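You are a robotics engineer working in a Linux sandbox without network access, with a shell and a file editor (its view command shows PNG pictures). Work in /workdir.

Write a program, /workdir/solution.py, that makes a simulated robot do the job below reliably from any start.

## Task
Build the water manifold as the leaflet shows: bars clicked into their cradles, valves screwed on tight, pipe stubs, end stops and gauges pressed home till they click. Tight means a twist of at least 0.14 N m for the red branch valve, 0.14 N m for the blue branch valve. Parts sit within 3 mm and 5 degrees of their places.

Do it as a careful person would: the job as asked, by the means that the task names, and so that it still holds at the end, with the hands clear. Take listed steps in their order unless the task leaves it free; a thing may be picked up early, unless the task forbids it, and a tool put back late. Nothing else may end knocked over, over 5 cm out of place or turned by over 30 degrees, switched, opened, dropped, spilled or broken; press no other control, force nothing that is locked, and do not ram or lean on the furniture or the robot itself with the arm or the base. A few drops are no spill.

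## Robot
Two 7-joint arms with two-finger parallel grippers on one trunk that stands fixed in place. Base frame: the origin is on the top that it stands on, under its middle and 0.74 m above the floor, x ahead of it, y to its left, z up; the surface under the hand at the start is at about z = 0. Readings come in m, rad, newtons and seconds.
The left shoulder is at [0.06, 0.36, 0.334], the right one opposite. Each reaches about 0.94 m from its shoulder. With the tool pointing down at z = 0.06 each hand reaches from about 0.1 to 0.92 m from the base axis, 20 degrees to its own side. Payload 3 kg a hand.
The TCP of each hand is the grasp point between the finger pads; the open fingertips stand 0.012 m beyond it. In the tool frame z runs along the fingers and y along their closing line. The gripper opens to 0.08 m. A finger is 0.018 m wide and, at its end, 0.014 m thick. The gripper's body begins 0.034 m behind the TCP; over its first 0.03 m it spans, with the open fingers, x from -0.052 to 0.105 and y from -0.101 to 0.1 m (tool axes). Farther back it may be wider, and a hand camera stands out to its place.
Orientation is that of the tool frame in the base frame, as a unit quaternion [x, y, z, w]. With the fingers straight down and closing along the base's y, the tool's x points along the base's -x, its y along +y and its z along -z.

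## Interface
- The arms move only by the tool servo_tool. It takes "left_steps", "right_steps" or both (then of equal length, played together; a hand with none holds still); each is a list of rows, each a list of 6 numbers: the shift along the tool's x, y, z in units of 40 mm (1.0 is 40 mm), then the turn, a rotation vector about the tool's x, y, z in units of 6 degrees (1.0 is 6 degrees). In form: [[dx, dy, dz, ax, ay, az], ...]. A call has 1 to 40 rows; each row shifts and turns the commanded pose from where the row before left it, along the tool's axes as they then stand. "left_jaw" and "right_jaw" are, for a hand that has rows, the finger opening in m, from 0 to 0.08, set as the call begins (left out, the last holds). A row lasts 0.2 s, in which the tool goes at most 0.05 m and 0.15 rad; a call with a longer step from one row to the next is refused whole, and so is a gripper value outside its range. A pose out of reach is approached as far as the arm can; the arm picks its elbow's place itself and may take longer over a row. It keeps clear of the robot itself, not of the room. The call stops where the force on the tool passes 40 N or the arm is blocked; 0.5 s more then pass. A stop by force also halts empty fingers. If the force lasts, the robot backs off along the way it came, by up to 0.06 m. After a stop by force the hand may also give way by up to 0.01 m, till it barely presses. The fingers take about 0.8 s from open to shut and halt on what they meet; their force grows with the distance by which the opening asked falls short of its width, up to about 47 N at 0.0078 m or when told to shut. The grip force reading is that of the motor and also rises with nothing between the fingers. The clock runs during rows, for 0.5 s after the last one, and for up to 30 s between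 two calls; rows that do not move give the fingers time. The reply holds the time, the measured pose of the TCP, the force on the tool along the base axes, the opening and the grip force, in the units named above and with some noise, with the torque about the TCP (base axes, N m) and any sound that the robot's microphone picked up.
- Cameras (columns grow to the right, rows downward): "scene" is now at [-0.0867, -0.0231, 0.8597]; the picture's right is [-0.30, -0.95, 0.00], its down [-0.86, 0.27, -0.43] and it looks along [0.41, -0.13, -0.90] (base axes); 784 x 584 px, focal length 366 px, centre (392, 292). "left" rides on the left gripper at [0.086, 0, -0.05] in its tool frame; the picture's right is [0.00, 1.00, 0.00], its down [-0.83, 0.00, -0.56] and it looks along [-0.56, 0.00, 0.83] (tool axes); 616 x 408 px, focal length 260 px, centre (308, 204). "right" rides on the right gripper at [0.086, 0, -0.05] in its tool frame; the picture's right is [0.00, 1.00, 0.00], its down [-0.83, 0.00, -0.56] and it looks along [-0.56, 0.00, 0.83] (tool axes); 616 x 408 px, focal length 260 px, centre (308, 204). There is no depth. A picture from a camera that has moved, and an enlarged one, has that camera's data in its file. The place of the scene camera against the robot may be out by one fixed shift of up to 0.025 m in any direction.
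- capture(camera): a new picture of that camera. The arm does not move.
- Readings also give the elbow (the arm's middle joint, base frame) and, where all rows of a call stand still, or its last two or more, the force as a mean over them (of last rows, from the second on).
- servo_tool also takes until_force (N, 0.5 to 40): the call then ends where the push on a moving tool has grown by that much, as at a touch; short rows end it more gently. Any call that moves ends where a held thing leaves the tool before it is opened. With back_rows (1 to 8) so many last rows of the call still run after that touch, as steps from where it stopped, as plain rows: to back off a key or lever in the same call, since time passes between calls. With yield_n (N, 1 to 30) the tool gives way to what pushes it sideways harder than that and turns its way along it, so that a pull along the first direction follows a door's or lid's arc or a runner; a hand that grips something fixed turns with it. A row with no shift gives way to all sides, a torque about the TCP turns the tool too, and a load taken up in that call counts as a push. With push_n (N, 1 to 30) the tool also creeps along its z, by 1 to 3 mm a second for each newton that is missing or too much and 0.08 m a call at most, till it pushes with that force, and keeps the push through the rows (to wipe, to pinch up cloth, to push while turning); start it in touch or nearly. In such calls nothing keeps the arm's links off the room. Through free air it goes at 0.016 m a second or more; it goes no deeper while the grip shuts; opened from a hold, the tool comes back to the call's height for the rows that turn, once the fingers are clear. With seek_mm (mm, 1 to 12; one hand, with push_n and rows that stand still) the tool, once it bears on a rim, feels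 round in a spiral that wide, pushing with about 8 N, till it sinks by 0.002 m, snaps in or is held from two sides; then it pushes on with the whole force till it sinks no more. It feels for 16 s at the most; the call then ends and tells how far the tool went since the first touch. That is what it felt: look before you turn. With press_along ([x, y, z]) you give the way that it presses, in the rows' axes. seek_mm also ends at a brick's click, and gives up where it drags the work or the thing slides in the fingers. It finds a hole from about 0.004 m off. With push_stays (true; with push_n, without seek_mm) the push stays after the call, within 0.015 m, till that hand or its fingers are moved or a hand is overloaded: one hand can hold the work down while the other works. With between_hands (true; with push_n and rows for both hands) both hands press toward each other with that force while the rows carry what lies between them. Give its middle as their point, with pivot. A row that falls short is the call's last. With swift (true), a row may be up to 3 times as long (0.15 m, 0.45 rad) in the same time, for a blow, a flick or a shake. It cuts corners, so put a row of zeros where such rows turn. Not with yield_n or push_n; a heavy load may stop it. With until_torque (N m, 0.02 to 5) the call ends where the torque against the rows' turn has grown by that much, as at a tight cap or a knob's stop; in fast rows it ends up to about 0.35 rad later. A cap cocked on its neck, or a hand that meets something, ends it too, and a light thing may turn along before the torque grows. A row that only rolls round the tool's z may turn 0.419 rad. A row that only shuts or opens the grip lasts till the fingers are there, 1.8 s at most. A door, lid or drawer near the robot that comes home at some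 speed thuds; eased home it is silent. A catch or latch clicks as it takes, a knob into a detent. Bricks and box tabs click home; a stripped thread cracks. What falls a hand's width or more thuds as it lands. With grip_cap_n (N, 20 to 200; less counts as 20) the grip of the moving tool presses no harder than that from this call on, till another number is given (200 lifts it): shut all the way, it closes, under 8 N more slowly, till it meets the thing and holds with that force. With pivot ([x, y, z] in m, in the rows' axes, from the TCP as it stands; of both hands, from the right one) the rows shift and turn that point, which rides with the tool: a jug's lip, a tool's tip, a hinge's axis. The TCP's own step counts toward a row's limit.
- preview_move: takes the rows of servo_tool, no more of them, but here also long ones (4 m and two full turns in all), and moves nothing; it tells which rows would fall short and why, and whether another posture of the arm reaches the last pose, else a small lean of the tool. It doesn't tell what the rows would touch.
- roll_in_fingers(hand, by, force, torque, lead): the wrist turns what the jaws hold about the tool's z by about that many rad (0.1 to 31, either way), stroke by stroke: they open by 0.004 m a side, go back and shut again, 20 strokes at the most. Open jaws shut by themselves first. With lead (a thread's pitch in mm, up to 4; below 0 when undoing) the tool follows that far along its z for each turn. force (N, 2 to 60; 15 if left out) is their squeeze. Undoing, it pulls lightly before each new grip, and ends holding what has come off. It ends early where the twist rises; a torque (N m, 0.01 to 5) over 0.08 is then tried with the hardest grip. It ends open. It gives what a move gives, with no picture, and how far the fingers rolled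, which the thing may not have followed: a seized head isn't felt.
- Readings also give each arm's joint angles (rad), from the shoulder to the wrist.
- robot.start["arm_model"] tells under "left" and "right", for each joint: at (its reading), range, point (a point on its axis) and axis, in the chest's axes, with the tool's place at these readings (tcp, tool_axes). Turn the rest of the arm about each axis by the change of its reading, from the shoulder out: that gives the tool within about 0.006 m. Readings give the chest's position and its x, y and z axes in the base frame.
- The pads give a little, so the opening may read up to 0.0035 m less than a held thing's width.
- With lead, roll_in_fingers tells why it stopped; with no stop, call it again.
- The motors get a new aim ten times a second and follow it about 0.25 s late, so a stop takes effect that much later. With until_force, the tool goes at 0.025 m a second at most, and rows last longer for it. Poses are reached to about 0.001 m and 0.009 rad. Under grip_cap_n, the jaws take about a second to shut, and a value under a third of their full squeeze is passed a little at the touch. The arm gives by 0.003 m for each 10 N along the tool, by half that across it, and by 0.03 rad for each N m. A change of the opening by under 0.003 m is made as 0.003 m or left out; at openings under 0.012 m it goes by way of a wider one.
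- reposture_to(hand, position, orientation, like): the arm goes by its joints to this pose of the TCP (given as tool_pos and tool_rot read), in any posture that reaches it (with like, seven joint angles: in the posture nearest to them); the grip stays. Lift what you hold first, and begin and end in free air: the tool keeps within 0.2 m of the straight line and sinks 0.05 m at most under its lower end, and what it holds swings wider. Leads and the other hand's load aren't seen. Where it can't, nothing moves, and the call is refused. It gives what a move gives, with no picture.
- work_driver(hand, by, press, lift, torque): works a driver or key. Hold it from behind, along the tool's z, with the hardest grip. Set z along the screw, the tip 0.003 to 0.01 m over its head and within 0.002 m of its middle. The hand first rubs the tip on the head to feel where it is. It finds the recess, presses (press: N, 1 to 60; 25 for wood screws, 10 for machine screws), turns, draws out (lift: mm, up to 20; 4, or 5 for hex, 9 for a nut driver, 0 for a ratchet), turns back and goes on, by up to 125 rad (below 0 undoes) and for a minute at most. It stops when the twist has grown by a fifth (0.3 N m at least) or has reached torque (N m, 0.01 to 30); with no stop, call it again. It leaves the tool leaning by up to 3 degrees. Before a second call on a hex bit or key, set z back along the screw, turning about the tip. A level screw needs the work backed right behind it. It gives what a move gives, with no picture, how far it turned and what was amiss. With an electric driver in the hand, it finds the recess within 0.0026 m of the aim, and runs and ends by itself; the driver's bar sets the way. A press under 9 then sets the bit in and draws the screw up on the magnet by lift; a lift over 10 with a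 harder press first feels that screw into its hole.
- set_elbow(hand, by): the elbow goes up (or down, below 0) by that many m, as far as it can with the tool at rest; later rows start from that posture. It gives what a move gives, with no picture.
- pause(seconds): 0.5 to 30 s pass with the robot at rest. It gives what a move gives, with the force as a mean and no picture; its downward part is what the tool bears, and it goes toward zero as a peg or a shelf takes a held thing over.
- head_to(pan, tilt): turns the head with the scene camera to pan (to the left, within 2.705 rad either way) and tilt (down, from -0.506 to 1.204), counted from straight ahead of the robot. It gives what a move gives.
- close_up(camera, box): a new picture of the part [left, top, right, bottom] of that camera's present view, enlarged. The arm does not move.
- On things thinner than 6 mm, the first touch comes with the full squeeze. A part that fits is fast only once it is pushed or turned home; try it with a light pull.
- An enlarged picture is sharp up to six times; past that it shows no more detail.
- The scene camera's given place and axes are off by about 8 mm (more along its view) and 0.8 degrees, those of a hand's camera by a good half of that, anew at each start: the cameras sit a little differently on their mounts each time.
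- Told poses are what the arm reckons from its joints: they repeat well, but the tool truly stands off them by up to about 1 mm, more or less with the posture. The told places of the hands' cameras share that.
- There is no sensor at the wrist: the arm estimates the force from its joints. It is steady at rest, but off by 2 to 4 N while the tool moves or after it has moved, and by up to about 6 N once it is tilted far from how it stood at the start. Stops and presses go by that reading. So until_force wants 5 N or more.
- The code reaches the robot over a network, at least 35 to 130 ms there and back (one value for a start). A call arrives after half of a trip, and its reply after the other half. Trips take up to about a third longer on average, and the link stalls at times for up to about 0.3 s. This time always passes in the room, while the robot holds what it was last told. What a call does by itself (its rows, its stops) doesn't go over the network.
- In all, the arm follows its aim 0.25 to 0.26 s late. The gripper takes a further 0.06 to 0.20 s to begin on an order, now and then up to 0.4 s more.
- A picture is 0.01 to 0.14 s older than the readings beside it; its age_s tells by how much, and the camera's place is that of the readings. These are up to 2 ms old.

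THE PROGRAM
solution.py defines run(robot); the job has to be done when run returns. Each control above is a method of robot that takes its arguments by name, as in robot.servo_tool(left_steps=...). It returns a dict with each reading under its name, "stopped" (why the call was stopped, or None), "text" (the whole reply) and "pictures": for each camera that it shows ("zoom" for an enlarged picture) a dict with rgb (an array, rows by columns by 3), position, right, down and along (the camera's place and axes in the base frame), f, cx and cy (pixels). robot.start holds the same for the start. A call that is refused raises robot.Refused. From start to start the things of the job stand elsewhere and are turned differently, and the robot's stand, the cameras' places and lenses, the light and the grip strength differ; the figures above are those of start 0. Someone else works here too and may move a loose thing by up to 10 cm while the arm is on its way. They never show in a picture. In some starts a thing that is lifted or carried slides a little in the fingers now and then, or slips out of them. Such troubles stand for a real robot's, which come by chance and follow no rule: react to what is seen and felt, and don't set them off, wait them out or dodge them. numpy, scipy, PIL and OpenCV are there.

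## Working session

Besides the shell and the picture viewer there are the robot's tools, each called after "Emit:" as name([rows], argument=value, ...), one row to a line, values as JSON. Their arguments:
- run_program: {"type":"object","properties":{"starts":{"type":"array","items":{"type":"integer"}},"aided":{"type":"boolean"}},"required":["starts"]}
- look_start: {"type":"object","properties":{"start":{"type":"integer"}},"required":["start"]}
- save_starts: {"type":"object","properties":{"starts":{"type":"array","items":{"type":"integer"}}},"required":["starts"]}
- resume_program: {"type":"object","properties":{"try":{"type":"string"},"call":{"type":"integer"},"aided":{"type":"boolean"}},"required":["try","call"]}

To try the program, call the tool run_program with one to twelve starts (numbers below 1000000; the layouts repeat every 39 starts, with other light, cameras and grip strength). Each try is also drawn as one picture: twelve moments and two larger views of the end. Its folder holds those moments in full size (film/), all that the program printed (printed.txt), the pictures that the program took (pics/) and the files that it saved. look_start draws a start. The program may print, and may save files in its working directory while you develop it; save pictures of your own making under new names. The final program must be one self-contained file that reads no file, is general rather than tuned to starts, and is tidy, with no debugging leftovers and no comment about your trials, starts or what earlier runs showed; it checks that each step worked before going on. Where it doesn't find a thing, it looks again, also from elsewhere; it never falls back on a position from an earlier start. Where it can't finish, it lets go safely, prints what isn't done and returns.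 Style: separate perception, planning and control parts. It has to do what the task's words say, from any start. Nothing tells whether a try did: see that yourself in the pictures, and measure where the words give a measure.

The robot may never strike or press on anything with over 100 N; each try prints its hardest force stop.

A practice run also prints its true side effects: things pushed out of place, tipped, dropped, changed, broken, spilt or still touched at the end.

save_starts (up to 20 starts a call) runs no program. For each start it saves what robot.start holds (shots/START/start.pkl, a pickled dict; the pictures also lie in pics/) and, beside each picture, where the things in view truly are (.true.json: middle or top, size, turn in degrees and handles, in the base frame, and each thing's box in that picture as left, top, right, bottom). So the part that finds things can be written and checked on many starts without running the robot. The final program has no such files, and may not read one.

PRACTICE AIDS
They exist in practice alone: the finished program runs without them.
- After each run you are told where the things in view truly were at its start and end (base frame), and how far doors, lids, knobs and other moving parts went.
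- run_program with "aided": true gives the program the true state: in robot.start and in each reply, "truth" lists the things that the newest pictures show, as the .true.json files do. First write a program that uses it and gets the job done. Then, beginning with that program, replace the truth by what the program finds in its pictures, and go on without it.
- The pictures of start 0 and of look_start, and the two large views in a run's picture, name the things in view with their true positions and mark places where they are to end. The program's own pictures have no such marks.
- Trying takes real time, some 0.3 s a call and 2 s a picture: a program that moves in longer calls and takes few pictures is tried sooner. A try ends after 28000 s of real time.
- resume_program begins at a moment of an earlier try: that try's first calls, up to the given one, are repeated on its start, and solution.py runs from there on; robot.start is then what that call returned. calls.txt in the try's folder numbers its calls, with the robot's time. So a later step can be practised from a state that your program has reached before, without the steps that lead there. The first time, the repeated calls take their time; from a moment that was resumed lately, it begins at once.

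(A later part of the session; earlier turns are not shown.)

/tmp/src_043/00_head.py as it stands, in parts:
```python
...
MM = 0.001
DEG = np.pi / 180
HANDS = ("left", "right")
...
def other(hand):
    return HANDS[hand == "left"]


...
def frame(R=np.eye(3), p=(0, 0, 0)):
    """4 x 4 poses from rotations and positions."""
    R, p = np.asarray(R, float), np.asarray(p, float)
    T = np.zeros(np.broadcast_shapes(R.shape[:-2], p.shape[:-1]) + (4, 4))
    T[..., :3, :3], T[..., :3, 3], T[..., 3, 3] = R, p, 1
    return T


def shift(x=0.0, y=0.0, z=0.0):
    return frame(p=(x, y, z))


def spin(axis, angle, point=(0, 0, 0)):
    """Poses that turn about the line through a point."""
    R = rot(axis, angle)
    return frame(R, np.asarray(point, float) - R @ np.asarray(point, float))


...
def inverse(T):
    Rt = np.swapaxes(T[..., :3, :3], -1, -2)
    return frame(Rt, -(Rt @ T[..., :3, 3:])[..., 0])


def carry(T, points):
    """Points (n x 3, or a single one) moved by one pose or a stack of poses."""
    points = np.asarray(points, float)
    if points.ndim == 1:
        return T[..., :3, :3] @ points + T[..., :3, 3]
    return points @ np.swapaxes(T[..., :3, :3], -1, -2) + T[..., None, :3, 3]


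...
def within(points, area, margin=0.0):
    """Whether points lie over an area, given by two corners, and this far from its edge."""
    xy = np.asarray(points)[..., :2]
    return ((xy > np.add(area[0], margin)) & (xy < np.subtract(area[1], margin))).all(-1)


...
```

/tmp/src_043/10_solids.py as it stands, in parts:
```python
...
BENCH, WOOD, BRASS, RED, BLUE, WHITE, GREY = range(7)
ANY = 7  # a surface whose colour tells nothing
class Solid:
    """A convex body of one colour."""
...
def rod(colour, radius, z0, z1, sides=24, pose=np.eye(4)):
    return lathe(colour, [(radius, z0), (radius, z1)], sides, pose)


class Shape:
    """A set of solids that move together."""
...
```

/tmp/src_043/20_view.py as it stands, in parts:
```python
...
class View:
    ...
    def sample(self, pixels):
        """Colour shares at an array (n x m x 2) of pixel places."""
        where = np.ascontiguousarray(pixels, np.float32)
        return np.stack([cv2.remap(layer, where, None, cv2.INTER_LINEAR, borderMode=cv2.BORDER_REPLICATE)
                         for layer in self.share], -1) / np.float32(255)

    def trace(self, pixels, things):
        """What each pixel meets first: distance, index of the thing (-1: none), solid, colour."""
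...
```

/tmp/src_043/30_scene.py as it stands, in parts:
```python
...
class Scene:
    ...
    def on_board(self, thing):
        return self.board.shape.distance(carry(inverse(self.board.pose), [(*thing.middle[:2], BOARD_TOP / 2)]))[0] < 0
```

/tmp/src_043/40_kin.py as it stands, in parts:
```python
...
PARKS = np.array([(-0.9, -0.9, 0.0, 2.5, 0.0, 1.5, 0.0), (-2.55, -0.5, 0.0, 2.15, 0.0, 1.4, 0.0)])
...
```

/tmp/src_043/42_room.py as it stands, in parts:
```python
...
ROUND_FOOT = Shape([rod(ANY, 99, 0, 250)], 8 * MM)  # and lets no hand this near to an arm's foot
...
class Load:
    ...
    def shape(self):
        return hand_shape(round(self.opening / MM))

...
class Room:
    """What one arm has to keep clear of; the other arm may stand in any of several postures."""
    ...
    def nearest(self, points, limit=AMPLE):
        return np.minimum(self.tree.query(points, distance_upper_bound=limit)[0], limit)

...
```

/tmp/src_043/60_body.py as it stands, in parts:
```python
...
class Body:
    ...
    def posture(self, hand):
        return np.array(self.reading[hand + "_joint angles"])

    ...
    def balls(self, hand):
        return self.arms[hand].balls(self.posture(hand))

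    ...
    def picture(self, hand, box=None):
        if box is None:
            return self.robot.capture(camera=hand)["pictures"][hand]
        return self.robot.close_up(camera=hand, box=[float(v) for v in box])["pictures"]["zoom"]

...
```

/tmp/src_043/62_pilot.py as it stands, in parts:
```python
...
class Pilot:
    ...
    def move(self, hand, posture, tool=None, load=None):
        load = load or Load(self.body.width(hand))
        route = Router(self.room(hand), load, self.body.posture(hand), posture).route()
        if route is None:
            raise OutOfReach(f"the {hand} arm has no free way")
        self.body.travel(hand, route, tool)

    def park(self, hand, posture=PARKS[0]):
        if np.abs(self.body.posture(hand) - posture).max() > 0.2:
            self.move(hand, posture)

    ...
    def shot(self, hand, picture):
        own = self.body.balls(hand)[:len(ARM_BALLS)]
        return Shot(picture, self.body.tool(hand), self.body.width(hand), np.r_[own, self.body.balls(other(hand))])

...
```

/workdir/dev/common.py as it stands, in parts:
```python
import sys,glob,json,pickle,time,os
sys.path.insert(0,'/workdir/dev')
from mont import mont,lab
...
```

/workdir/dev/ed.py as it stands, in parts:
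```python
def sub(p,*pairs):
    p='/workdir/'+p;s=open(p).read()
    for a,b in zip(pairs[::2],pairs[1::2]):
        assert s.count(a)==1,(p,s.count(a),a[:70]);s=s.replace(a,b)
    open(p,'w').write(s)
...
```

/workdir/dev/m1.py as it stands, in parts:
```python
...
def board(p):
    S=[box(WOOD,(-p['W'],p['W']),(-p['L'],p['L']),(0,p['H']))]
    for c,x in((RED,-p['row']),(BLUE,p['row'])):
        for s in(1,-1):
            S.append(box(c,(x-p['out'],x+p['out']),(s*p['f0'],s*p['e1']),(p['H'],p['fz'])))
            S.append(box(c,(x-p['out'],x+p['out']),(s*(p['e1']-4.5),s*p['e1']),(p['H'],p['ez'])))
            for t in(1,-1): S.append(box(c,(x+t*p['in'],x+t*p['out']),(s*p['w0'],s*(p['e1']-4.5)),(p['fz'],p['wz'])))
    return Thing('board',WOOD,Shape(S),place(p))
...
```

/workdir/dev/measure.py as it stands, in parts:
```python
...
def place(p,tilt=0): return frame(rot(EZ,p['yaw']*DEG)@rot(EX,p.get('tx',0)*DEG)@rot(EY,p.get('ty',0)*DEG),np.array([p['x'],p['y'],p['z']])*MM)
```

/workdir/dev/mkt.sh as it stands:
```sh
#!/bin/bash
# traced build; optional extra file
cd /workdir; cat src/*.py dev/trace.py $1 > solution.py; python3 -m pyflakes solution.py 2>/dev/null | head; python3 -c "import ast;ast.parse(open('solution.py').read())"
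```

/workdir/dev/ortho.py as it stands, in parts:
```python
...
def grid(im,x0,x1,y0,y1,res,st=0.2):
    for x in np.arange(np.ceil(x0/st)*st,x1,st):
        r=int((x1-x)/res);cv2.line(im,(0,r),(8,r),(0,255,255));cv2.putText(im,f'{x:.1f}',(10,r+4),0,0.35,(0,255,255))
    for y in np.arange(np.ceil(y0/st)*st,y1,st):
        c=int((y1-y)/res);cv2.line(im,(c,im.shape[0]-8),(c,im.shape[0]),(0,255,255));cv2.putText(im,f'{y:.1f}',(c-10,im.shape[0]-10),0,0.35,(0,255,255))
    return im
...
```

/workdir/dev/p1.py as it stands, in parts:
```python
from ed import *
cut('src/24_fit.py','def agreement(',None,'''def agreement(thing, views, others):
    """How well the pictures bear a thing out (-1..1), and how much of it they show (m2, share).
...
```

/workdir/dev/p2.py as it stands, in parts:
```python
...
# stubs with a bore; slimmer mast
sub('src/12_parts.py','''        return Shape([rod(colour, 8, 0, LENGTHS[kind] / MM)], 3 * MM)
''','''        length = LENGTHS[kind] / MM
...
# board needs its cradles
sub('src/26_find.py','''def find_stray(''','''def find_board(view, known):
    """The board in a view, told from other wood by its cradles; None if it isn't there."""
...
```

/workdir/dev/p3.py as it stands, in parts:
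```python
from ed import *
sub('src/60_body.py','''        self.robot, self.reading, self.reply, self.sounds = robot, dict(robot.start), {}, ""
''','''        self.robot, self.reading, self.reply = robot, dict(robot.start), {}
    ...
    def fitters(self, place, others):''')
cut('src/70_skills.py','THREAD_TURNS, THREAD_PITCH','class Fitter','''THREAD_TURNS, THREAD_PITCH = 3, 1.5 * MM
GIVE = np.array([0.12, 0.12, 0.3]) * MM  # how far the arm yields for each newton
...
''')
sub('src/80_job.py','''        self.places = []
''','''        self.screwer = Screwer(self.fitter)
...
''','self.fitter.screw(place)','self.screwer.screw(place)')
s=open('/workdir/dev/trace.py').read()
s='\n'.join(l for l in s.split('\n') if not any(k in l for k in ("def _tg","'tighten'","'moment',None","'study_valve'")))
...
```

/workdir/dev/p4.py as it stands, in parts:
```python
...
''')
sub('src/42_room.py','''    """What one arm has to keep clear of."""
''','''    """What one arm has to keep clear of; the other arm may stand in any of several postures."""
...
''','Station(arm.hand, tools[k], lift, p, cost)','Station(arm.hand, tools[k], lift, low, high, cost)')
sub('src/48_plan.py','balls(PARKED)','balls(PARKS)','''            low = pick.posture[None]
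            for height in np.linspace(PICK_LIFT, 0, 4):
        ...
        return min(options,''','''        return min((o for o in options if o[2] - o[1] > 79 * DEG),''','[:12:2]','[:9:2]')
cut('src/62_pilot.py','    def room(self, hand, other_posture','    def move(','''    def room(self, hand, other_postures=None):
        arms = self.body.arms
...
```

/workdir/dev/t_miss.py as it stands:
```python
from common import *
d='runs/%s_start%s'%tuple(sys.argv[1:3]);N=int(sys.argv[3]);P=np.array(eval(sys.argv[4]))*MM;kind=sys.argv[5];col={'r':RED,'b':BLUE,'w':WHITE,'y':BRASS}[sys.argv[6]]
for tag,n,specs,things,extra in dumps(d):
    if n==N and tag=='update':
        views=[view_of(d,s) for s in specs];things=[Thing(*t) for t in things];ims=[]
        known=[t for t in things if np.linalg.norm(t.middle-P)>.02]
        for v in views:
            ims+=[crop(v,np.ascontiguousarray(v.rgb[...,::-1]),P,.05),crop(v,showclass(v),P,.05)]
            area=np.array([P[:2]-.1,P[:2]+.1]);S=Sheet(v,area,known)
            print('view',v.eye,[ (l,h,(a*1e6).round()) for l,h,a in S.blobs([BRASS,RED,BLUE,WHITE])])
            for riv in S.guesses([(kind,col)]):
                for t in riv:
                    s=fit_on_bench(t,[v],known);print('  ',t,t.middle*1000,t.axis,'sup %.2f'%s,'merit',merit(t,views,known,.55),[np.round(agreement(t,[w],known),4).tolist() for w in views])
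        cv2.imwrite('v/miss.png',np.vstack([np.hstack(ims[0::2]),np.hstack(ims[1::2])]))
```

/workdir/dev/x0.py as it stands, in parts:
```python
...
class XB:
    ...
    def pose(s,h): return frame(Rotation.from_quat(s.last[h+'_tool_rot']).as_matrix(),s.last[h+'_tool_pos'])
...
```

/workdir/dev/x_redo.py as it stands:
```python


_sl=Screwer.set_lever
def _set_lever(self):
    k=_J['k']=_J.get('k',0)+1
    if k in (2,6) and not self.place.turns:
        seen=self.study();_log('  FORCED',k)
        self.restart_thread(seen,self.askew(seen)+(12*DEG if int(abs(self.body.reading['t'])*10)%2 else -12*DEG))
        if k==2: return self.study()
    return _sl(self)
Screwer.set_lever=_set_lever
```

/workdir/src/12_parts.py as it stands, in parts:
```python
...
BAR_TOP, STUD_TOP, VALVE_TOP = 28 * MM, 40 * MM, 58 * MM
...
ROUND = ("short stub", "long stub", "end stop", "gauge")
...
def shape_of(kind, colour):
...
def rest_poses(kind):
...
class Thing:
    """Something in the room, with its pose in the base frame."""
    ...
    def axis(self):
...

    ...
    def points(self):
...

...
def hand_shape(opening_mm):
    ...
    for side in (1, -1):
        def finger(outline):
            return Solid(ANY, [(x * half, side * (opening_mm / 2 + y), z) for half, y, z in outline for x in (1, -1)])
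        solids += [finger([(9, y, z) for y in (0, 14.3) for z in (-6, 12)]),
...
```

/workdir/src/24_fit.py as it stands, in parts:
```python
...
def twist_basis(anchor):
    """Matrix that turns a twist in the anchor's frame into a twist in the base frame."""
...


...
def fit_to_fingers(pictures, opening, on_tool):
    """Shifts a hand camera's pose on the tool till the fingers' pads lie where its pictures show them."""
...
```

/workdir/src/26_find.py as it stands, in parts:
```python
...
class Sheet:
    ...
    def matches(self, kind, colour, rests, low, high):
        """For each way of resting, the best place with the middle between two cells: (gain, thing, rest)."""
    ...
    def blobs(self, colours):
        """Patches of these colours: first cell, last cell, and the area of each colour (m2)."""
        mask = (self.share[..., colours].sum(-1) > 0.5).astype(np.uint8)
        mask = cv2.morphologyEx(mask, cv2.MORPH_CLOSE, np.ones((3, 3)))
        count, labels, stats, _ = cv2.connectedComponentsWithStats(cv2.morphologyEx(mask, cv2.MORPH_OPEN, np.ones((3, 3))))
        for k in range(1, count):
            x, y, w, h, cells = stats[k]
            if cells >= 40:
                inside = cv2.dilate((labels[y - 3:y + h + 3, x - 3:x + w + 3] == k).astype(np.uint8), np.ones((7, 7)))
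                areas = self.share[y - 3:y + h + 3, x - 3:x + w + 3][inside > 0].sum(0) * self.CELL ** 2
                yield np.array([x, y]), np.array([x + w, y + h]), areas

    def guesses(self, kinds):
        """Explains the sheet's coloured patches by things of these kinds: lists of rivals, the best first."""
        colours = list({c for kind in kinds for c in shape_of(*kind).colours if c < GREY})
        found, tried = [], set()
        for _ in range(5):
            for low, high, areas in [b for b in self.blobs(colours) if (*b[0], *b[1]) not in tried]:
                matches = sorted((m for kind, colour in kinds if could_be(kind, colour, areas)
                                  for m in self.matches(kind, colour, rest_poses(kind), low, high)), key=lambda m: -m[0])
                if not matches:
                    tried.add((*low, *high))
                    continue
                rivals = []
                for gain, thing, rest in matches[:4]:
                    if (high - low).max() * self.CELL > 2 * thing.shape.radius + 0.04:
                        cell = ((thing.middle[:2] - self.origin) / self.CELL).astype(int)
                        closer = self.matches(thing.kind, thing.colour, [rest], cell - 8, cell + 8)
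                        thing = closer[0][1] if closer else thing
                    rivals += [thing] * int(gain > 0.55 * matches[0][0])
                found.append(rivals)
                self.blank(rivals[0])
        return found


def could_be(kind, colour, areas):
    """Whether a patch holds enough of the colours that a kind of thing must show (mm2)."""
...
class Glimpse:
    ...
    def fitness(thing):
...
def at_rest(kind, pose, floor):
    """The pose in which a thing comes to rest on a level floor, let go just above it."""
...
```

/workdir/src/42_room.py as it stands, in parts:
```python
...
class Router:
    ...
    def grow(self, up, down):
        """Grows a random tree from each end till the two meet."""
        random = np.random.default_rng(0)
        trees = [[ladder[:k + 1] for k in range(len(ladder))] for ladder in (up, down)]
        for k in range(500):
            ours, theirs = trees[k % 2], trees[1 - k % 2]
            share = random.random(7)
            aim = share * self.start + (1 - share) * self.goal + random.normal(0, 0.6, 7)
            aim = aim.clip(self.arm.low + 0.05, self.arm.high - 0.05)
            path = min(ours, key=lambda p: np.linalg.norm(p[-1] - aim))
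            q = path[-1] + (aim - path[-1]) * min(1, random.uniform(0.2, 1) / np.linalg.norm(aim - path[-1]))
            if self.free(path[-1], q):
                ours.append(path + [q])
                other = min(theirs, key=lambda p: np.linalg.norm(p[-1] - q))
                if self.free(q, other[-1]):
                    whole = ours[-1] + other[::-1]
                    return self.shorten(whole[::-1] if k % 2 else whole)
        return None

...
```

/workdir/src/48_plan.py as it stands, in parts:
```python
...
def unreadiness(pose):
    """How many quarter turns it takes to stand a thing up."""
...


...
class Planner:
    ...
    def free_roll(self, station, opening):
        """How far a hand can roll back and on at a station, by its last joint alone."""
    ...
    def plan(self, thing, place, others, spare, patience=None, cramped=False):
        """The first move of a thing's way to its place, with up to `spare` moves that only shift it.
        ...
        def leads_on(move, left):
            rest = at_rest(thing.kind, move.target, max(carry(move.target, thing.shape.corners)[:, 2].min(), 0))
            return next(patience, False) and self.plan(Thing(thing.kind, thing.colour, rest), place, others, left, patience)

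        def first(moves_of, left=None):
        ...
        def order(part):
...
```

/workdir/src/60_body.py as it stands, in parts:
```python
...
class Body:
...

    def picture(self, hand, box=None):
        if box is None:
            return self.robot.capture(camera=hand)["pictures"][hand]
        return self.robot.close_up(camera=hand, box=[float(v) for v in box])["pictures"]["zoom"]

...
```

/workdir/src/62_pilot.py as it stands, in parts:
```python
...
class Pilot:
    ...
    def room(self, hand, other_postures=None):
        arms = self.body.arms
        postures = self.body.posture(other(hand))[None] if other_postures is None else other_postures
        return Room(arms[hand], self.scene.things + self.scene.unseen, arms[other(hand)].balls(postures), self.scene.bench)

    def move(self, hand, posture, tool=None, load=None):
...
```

```bash
cd /workdir && cat > dev/lint.py <<'EOF'
import ast,glob,re,collections,builtins
src=''.join(open(f).read() for f in sorted(glob.glob('/workdir/src/*.py')));T=ast.parse(src)
uses=collections.Counter()
for n in ast.walk(T):
    if isinstance(n,ast.Name) and isinstance(n.ctx,ast.Load): uses[n.id]+=1
    if isinstance(n,ast.Attribute) and isinstance(n.ctx,ast.Load): uses[n.attr]+=1
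for n in ast.walk(T):
    names=[]
    if isinstance(n,(ast.FunctionDef,ast.ClassDef)): names=[n.name]
    if isinstance(n,ast.Name) and isinstance(n.ctx,ast.Store): names=[n.id]
    if isinstance(n,ast.Attribute) and isinstance(n.ctx,ast.Store): names=[n.attr]
    if isinstance(n,(ast.Import,ast.ImportFrom)): names=[a.asname or a.name for a in n.names]
    for x in names:
        if not uses[x] and not x.startswith('_') and x!='run': print('unused',x,n.lineno)
top={n.name for n in T.body if isinstance(n,(ast.FunctionDef,ast.ClassDef))}|{m.id for n in T.body if isinstance(n,ast.Assign) for t in n.targets for m in ast.walk(t) if isinstance(m,ast.Name)}|{a.asname or a.name for n in T.body if isinstance(n,(ast.Import,ast.ImportFrom)) for a in n.names}|set(dir(builtins))
def funcs(body):
    for n in body:
        if isinstance(n,ast.FunctionDef): yield n
        if isinstance(n,ast.ClassDef): yield from funcs(n.body)
for f in funcs(T.body):
    st={m.id for m in ast.walk(f) if isinstance(m,ast.Name) and isinstance(m.ctx,ast.Store)}|{a.arg for m in ast.walk(f) if isinstance(m,ast.arguments) for a in m.args+m.kwonlyargs+[x for x in(m.vararg,m.kwarg) if x]}|{m.name for m in ast.walk(f) if isinstance(m,(ast.FunctionDef,ast.ExceptHandler)) and m is not f}
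    ld={m.id for m in ast.walk(f) if isinstance(m,ast.Name) and isinstance(m.ctx,ast.Load)}
    for x in st-ld-{'_','self',None}: print('local unused',f.name,x)
    for x in ld-st-top: print('undefined',f.name,x)
    for x in (st&top)-set(dir(builtins)): print('shadows',f.name,x)
for f in sorted(glob.glob('/workdir/src/*.py')):
    for k,l in enumerate(open(f)):
        if len(l.rstrip())>120: print(f[13:],k+1,len(l.rstrip()),l.rstrip())
EOF
python3 dev/lint.py
```

```text
shadows hand_shape outline
shadows grow other
shadows picture box
10_solids.py 68 123         return np.concatenate([0.3 * s.corners[::1 + len(s.corners) // 12] + 0.7 * s.corners.mean(0) for s in self.solids])
12_parts.py 11 123 NECK_FLATS, FOOT_FLATS = 45 * DEG, 60 * DEG  # a valve's neck has eight sides, its foot six; each has a corner at the lever
12_parts.py 34 128     section = [(side * y, 14 + up * z) for y, z in ((14, 11.5), (13.3, 13.3), (11.5, 14)) for side in (1, -1) for up in (1, -1)]
12_parts.py 35 122     solids = [Solid(colour if k % 2 else BRASS, [(x, y, z) for x in ends[k:k + 2] for y, z in section]) for k in range(5)]
12_parts.py 66 123     return Shape([Solid(ANY, np.r_[plate, hood, [(-130, 55, 115), (-130, -55, 115)]]), rod(ANY, 63, 145, 250, 16)], 7 * MM)
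12_parts.py 80 128         return Shape([rod(colour, 8, 0, length), rod(ANY, 6, -0.02, 1, 12), rod(ANY, 6, length - 1, length + 0.02, 12)], 3 * MM)
12_parts.py 92 124             "gauge": lambda: Shape(socket() + [rod(BRASS, 12.2, 3.5, 25), rod(GREY, 19.5, 24.9, 26), rod(ANY, 20.9, 25, 39),
24_fit.py 92 123             state += spread * np.linalg.solve(J.T @ (J * w[:, None]) + np.eye(7), J.T @ (w * (misfit - state[6])) - scaled)
24_fit.py 125 127         slipped = Thing(thing.kind, thing.colour, spin(closing, droop, tool[:3, 3]) @ spin(along, swivel, tool[:3, 3]) @ start)
24_fit.py 162 124             J = np.c_[-slope @ twist_basis(tool)[:, 3:], slope @ twist_basis(board.pose)[:, [0, 1, 5]], np.ones(len(slope))]
26_find.py 84 123         count, labels, stats, _ = cv2.connectedComponentsWithStats(cv2.morphologyEx(mask, cv2.MORPH_OPEN, np.ones((3, 3))))
26_find.py 99 121                                   for m in self.matches(kind, colour, rest_poses(kind), low, high)), key=lambda m: -m[0])
26_find.py 145 125     gains = [(score - 0.2) * size / ((view.eye - thing.middle) ** 2).sum() for view, (score, size, _) in zip(views, ratings)]
26_find.py 162 125     WORTH = np.array([(-0.3, 1.6, 0, -0.5), (2.1, 0.7, -1.2, -1), (1, 0.7, 1.5, -1.2), (1.5, 0.7, 0.8, -1), (-0.5, 0, 0, 0)],
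26_find.py 170 122         share, level = view.sample(pixels), cv2.remap(view.rgb[..., 0].astype(np.float32), pixels, None, cv2.INTER_LINEAR)
26_find.py 181 127         shape, eye, rays = shape_of("end stop", BRASS), carry(inverse(pose), self.eye), self.rays.reshape(-1, 3) @ pose[:3, :3]
26_find.py 186 124         normals = planes[np.arange(len(rays)), ((planes[..., :3] * points[:, None]).sum(-1) + planes[..., 3]).argmax(1), :3]
26_find.py 239 128             if support > (0.5 if thing.kind == "gauge" and thing.axis[2] > -0.9 else 0.25) and within(thing.middle, area, 0.01):
26_find.py 266 124             raised_guesses = [Thing(kind, colour, shift(*height * ray) @ guess.pose) for height in np.arange(0, 0.1, 0.012)]
26_find.py 282 142         return np.arccos(np.clip(up @ pose[2, :3], -1, 1)) if kind not in ROUND else abs(np.arccos(up[2]) - np.arccos(pose[2, 2].clip(-1, 1)))
30_scene.py 23 124         self.on_tool = fit_to_fingers([shot.picture for shot in far], np.mean([shot.opening for shot in far]), self.on_tool)
42_room.py 48 124         self.hand_points = np.concatenate([self.points] + [ROUND_FOOT.points + arm.foot * (1, side, 1) for side in (1, -1)])
42_room.py 77 124         free = np.minimum.reduce([free, (np.minimum(x1 + 0.02 - x, beside) - r).min(1), (far[..., 2] - far[..., 3]).min(1)])
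46_grasp.py 80 124         along = {"bar": BAR_TOP + 2 * MM + beside, "valve": 45.8 * MM + beside, "end stop": 22 * MM}.get(thing.kind, height)
48_plan.py 148 128         options = [(grasp, pick, tool, 5 * lean_of(tool)) for grasp, pick in picks for tool in place.goals @ inverse(grasp.hold)
48_plan.py 162 122         cost += 2 * np.exp((0.09 - np.abs(grid[:, 1:] - scene.bench[:, 1]).min(1)) / 0.07)  # things may roll off the ends
48_plan.py 235 121         return {hand: list(filter(None, self.stations(self.room(hand, others), tools, opening, lift))) for hand in HANDS}
48_plan.py 263 122             options = [(s, *self.free_roll(s, opening)) for own in found for s in sorted(own, key=lambda s: s.cost)[:9:2]]
48_plan.py 285 124             return next(patience, False) and self.plan(Thing(thing.kind, thing.colour, rest), place, others, left, patience)
48_plan.py 308 121             return not self.scene.on_board(part), unreadiness(part.pose), np.linalg.norm(part.middle - place.part.middle)
48_plan.py 309 125         return sorted((t for t in self.scene.loose if (t.kind, t.colour) == (place.part.kind, place.part.colour)), key=order)
48_plan.py 331 122                 built = self.scene.fixed + [p.part for p in places if order.index(p.part.kind) <= order.index(thing.kind)]
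62_pilot.py 18 123         return Room(arms[hand], self.scene.things + self.scene.unseen, arms[other(hand)].balls(postures), self.scene.bench)
62_pilot.py 37 121         self.park(idle, max(sorted(PARKS, key=lambda park: np.abs(park - self.body.posture(idle)).max()), key=room_left))
70_skills.py 160 126         moved = base.pose @ inverse(nominal.pose) if base.kind != "valve" else frame(p=base.pose[:3, 3] - nominal.pose[:3, 3])
70_skills.py 184 125         """Lowers the held part into its place; gives the force reading of no touch, and the tool's height when it's home."""
80_job.py 109 122         """Presses the bars again, that of a place first, where a click is wanting and a thing was heard to spring out."""
```

```bash
cd /workdir && cp -r src /tmp/src_pre_tidy && cat > /tmp/e3.py <<'EOF'
import sys;sys.path.insert(0,'/workdir/dev')
from ed import *
sub('src/10_solids.py','''        return np.concatenate([0.3 * s.corners[::1 + len(s.corners) // 12] + 0.7 * s.corners.mean(0) for s in self.solids])
''','''        return np.concatenate([0.3 * s.corners[::1 + len(s.corners) // 12] + 0.7 * s.corners.mean(0)
                               for s in self.solids])
''')
sub('src/12_parts.py','''NECK_FLATS, FOOT_FLATS = 45 * DEG, 60 * DEG  # a valve's neck has eight sides, its foot six; each has a corner at the lever
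''','''# A valve's neck has eight sides and its foot six; each has a corner at the lever.
NECK_FLATS, FOOT_FLATS = 45 * DEG, 60 * DEG
''','''    section = [(side * y, 14 + up * z) for y, z in ((14, 11.5), (13.3, 13.3), (11.5, 14)) for side in (1, -1) for up in (1, -1)]
    solids = [Solid(colour if k % 2 else BRASS, [(x, y, z) for x in ends[k:k + 2] for y, z in section]) for k in range(5)]
''','''    corner = ((14, 11.5), (13.3, 13.3), (11.5, 14))
    section = [(side * y, 14 + up * z) for y, z in corner for side in (1, -1) for up in (1, -1)]
    solids = [Solid(colour if k % 2 else BRASS, [(x, y, z) for x in ends[k:k + 2] for y, z in section])
              for k in range(5)]
''','''    return Shape([Solid(ANY, np.r_[plate, hood, [(-130, 55, 115), (-130, -55, 115)]]), rod(ANY, 63, 145, 250, 16)], 7 * MM)
''','''    back = [(-130, 55, 115), (-130, -55, 115)]
    return Shape([Solid(ANY, np.r_[plate, hood, back]), rod(ANY, 63, 145, 250, 16)], 7 * MM)
''','''        return Shape([rod(colour, 8, 0, length), rod(ANY, 6, -0.02, 1, 12), rod(ANY, 6, length - 1, length + 0.02, 12)], 3 * MM)
''','''        bores = [rod(ANY, 6, -0.02, 1, 12), rod(ANY, 6, length - 1, length + 0.02, 12)]
        return Shape([rod(colour, 8, 0, length)] + bores, 3 * MM)
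''','''rod(GREY, 19.5, 24.9, 26), rod(ANY, 20.9, 25, 39),
                                               rod(WHITE''','''rod(GREY, 19.5, 24.9, 26),
                                               rod(ANY, 20.9, 25, 39), rod(WHITE''',
'''        def finger(outline):
            return Solid(ANY, [(x * half, side * (opening_mm / 2 + y), z) for half, y, z in outline for x in (1, -1)])''',
'''        def finger(profile):
            return Solid(ANY, [(x * half, side * (opening_mm / 2 + y), z) for half, y, z in profile for x in (1, -1)])''')
sub('src/24_fit.py','''            state += spread * np.linalg.solve(J.T @ (J * w[:, None]) + np.eye(7), J.T @ (w * (misfit - state[6])) - scaled)
''','''            H, g = J.T @ (J * w[:, None]) + np.eye(7), J.T @ (w * (misfit - state[6])) - scaled
            state += spread * np.linalg.solve(H, g)
''','''        slipped = Thing(thing.kind, thing.colour, spin(closing, droop, tool[:3, 3]) @ spin(along, swivel, tool[:3, 3]) @ start)
''','''        slip = spin(closing, droop, tool[:3, 3]) @ spin(along, swivel, tool[:3, 3])
        slipped = Thing(thing.kind, thing.colour, slip @ start)
''','''slope @ twist_basis(board.pose)[:, [0, 1, 5]], np.ones(len(slope))]
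''','''slope @ twist_basis(board.pose)[:, [0, 1, 5]],
                      np.ones(len(slope))]
''')
sub('src/26_find.py','''        mask = cv2.morphologyEx(mask, cv2.MORPH_CLOSE, np.ones((3, 3)))
        count, labels, stats, _ = cv2.connectedComponentsWithStats(cv2.morphologyEx(mask, cv2.MORPH_OPEN, np.ones((3, 3))))
''','''        for cleaning in (cv2.MORPH_CLOSE, cv2.MORPH_OPEN):
            mask = cv2.morphologyEx(mask, cleaning, np.ones((3, 3)))
        count, labels, stats, _ = cv2.connectedComponentsWithStats(mask)
''','''                matches = sorted((m for kind, colour in kinds if could_be(kind, colour, areas)
                                  for m in self.matches(kind, colour, rest_poses(kind), low, high)), key=lambda m: -m[0])
''','''                matches = [match for kind, colour in kinds if could_be(kind, colour, areas)
                           for match in self.matches(kind, colour, rest_poses(kind), low, high)]
                matches.sort(key=lambda match: -match[0])
''','''((view.eye - thing.middle) ** 2).sum() for view, (score, size, _) in zip(views, ratings)]
''','''((view.eye - thing.middle) ** 2).sum()
             for view, (score, size, _) in zip(views, ratings)]
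''','''(1, 0.7, 1.5, -1.2), (1.5, 0.7, 0.8, -1), (-0.5, 0, 0, 0)],
                     np.float32)''','''(1, 0.7, 1.5, -1.2), (1.5, 0.7, 0.8, -1),
                      (-0.5, 0, 0, 0)], np.float32)''',
'''        share, level = view.sample(pixels), cv2.remap(view.rgb[..., 0].astype(np.float32), pixels, None, cv2.INTER_LINEAR)
''','''        share = view.sample(pixels)
        level = cv2.remap(view.rgb[..., 0].astype(np.float32), pixels, None, cv2.INTER_LINEAR)
''','''        shape, eye, rays = shape_of("end stop", BRASS), carry(inverse(pose), self.eye), self.rays.reshape(-1, 3) @ pose[:3, :3]
''','''        shape = shape_of("end stop", BRASS)
        eye, rays = carry(inverse(pose), self.eye), self.rays.reshape(-1, 3) @ pose[:3, :3]
''','''        normals = planes[np.arange(len(rays)), ((planes[..., :3] * points[:, None]).sum(-1) + planes[..., 3]).argmax(1), :3]
''','''        faces = ((planes[..., :3] * points[:, None]).sum(-1) + planes[..., 3]).argmax(1)
        normals = planes[np.arange(len(rays)), faces, :3]
''','''            if support > (0.5 if thing.kind == "gauge" and thing.axis[2] > -0.9 else 0.25) and within(thing.middle, area, 0.01):
''','''            least = 0.5 if thing.kind == "gauge" and thing.axis[2] > -0.9 else 0.25
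            if support > least and within(thing.middle, area, 0.01):
''','''            raised_guesses = [Thing(kind, colour, shift(*height * ray) @ guess.pose) for height in np.arange(0, 0.1, 0.012)]
            starts.append(max(((fitness(t), t) for t in raised_guesses), key=lambda r: r[0]))
''','''            higher = [Thing(kind, colour, shift(*height * ray) @ guess.pose) for height in np.arange(0, 0.1, 0.012)]
            starts.append(max(((fitness(t), t) for t in higher), key=lambda r: r[0]))
''','''        return np.arccos(np.clip(up @ pose[2, :3], -1, 1)) if kind not in ROUND else abs(np.arccos(up[2]) - np.arccos(pose[2, 2].clip(-1, 1)))
''','''        if kind in ROUND:
            return abs(np.arccos(up[2]) - np.arccos(pose[2, 2].clip(-1, 1)))
        return np.arccos(np.clip(up @ pose[2, :3], -1, 1))
''')
sub('src/30_scene.py','''        self.on_tool = fit_to_fingers([shot.picture for shot in far], np.mean([shot.opening for shot in far]), self.on_tool)
''','''        opening = np.mean([shot.opening for shot in far])
        self.on_tool = fit_to_fingers([shot.picture for shot in far], opening, self.on_tool)
''')
sub('src/42_room.py','''        self.hand_points = np.concatenate([self.points] + [ROUND_FOOT.points + arm.foot * (1, side, 1) for side in (1, -1)])
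''','''        feet = [ROUND_FOOT.points + arm.foot * (1, side, 1) for side in (1, -1)]
        self.hand_points = np.concatenate([self.points] + feet)
''','''        free = np.minimum.reduce([free, (np.minimum(x1 + 0.02 - x, beside) - r).min(1), (far[..., 2] - far[..., 3]).min(1)])
''','''        from_walls = (np.minimum(x1 + 0.02 - x, beside) - r).min(1)
        free = np.minimum.reduce([free, from_walls, (far[..., 2] - far[..., 3]).min(1)])
''','''                other = min(theirs, key=lambda p: np.linalg.norm(p[-1] - q))
                if self.free(q, other[-1]):
                    whole = ours[-1] + other[::-1]
''','''                nearest = min(theirs, key=lambda p: np.linalg.norm(p[-1] - q))
                if self.free(q, nearest[-1]):
                    whole = ours[-1] + nearest[::-1]
''')
sub('src/46_grasp.py','''        along = {"bar": BAR_TOP + 2 * MM + beside, "valve": 45.8 * MM + beside, "end stop": 22 * MM}.get(thing.kind, height)
''','''        heights = {"bar": BAR_TOP + 2 * MM + beside, "valve": 45.8 * MM + beside, "end stop": 22 * MM}
        along = heights.get(thing.kind, height)
''')
sub('src/48_plan.py','''for grasp, pick in picks for tool in place.goals @ inverse(grasp.hold)
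                   if lean_of''','''for grasp, pick in picks
                   for tool in place.goals @ inverse(grasp.hold) if lean_of''',
'''        cost += 2 * np.exp((0.09 - np.abs(grid[:, 1:] - scene.bench[:, 1]).min(1)) / 0.07)  # things may roll off the ends
''','''        from_ends = np.abs(grid[:, 1:] - scene.bench[:, 1]).min(1)  # of the bench, where a thing could roll off
        cost += 2 * np.exp(-(from_ends - 0.09) / 0.07)
''','''opening, lift))) for hand in HANDS}
''','''opening, lift)))
                for hand in HANDS}
''','''            options = [(s, *self.free_roll(s, opening)) for own in found for s in sorted(own, key=lambda s: s.cost)[:9:2]]
''','''            handiest = [station for own in found for station in sorted(own, key=lambda s: s.cost)[:9:2]]
            options = [(station, *self.free_roll(station, opening)) for station in handiest]
''','''            rest = at_rest(thing.kind, move.target, max(carry(move.target, thing.shape.corners)[:, 2].min(), 0))
            return next(patience, False) and self.plan(Thing(thing.kind, thing.colour, rest), place, others, left, patience)
''','''            floor = max(carry(move.target, thing.shape.corners)[:, 2].min(), 0)
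            moved = Thing(thing.kind, thing.colour, at_rest(thing.kind, move.target, floor))
            return next(patience, False) and self.plan(moved, place, others, left, patience)
''','''            return not self.scene.on_board(part), unreadiness(part.pose), np.linalg.norm(part.middle - place.part.middle)
        return sorted((t for t in self.scene.loose if (t.kind, t.colour) == (place.part.kind, place.part.colour)), key=order)
''','''            return not self.scene.on_board(part), unreadiness(part.pose), np.linalg.norm(part.middle - wanted.middle)
        wanted = place.part
        return sorted((t for t in self.scene.loose if (t.kind, t.colour) == (wanted.kind, wanted.colour)), key=order)
''','''                built = self.scene.fixed + [p.part for p in places if order.index(p.part.kind) <= order.index(thing.kind)]
''','''                kinds = order[:order.index(thing.kind) + 1]
                built = self.scene.fixed + [p.part for p in places if p.part.kind in kinds]
''')
sub('src/60_body.py','''    def picture(self, hand, box=None):
        if box is None:''','''    def picture(self, hand, part=None):
        if part is None:''','box=[float(v) for v in box]','box=[float(v) for v in part]')
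sub('src/62_pilot.py','''        arms = self.body.arms
        postures = self.body.posture(other(hand))[None] if other_postures is None else other_postures
        return Room(arms[hand], self.scene.things + self.scene.unseen, arms[other(hand)].balls(postures), self.scene.bench)
''','''        arms, scene = self.body.arms, self.scene
        postures = self.body.posture(other(hand))[None] if other_postures is None else other_postures
        return Room(arms[hand], scene.things + scene.unseen, arms[other(hand)].balls(postures), scene.bench)
''','''        self.park(idle, max(sorted(PARKS, key=lambda park: np.abs(park - self.body.posture(idle)).max()), key=room_left))
''','''        parks = sorted(PARKS, key=lambda park: np.abs(park - self.body.posture(idle)).max())
        self.park(idle, max(parks, key=room_left))
''')
sub('src/70_skills.py','''        moved = base.pose @ inverse(nominal.pose) if base.kind != "valve" else frame(p=base.pose[:3, 3] - nominal.pose[:3, 3])
''','''        moved = base.pose @ inverse(nominal.pose)
        if base.kind == "valve":  # how its lever stands doesn't matter to a stub
            moved = frame(p=base.pose[:3, 3] - nominal.pose[:3, 3])
''','''gives the force reading of no touch, and the tool's height when it's home."""''','''gives the force reading of no touch, and the tool's home height."""''')
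sub('src/80_job.py','''"""Presses the bars again, that of a place first, where a click is wanting and a thing was heard to spring out."""''','''"""Presses the bars again, that of a place first, if a click is wanting and a thing was heard to spring out."""''')
sub('dev/trace.py','>5400','>8000')
EOF
python3 /tmp/e3.py; python3 dev/lint.py; cat dev/t_plan.py; (timeout 550 python3 dev/t_plan2.py 4 8 > /tmp/o1 2>&1 & timeout 550 python3 dev/t_sur2.py runs/043_start43 runs/043_start60 > /tmp/o2 2>&1; wait; cat /tmp/o1 /tmp/o2)
```

```text
from common import *
def scene_of(s):
    fs=sorted(glob.glob('/workdir/runs/03[3-9]_start%d/scene.pkl'%s)+glob.glob('/workdir/runs/0[4-9]?_start%d/scene.pkl'%s))
    return load_scene(fs[-1] if fs else '/workdir/v/scene%d.pkl'%s,s)
def dry(arms,sc,only=None):
    post={h:PARKED for h in HANDS};P=Planner(arms,sc,post.get);out=[]
    places=leaflet_steps(sc.board)
    for t in list(P.hemmed_in(places)):
        m=P.first_of([(t,None,1)]);out.append('HEM %s %s'%(t,m and round(m.cost)))
        if m: m.thing.pose=m.target
    for place in places:
        if only and place.part.kind not in only: continue
        for k in range(6):
            t0=time.time();m=P.next_move(place);dt=time.time()-t0
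            if m is None: out.append('FAIL '+str(place.part));sc.mounted.append(place.part);break
            if m.cost>12 or dt>8 or m.way=='slide' or m.grasp.slack<.012 or os.environ.get('V'):
              out.append('%s%s%s %d>%d c%.0f%s'%(m.pick.hand[0].upper(),{RED:'r',BLUE:'b'}.get(m.thing.colour,''),m.thing.kind[:2],round(lean_of(m.pick.tool)/DEG)*np.sign(m.pick.tool[2,0]),round(lean_of(m.drop.tool)/DEG)*np.sign(m.drop.tool[2,0]),m.cost,' t%.0f'%dt if dt>8 else '')+{'mount':'','carry':'~','slide':' SLIDE'}[m.way]+' CRAMP'*(m.grasp.slack<.012))
            post[m.pick.hand]=m.drop.posture;post[other(m.pick.hand)]=PARKED
            if m.way=='mount': sc.loose.remove(m.thing);sc.mounted.append(place.part);break
            m.thing.pose=at_rest(m.thing.kind,m.target,BOARD_TOP*sc.on_board(Thing(m.thing.kind,m.thing.colour,m.target)))
        else: out.append('LOOP '+str(place.part));sc.mounted.append(place.part)
        if place.part.kind=='valve':
            r=P.turning_station(carry(place.part.pose,Screwer.HEIGHT*EZ),Screwer.OPENING)
            if r is None or r[2]-r[1]<2.2: out.append('TURN %s %s'%(place.part.middle[:2],r and (r[0].hand,round((r[2]-r[1])/DEG))))
        elif not P.pressing_station(place.part): out.append('NOPRESS %s'%place.part)
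    return out
if __name__=='__main__':
  for s in map(int,sys.argv[1:]):
    t0=time.time();out=dry(*scene_of(s),only=os.environ.get('ONLY','').split(',') if 'ONLY' in os.environ else None);print(s,round(time.time()-t0),' | '.join(out),flush=True)
4 173 ['0/0', '0/0', '0/0', '0/15', '0/15', '0/0'] Lbba 0>0 c5 t15~ | Rbva 44>-46 c6 t20~ | Rbva 44>-46 c6 t20~ | Rbva 0>0 c6 t43~ | Lrva 0>0 c5 t14~ | Lrva 0>0 c5 t10~
8 89 ['0/0', '0/0', '0/0', '0/0', '0/0', '0/0'] Rbba 15>15 c15 t12 SLIDE | Rbba 44>-46 c12~ | Rbva -28>62 c12~ | Rrva 44>-46 c7 t8~ | Lrva 0>0 c4 t13~
043_start43 22 {} 36s odd caps [] diff []
043_start60 22 {} 40s odd caps [] diff []
```

```bash
cd /workdir; bash dev/mkt.sh dev/x_redo.py
```

```text
(no output)
```

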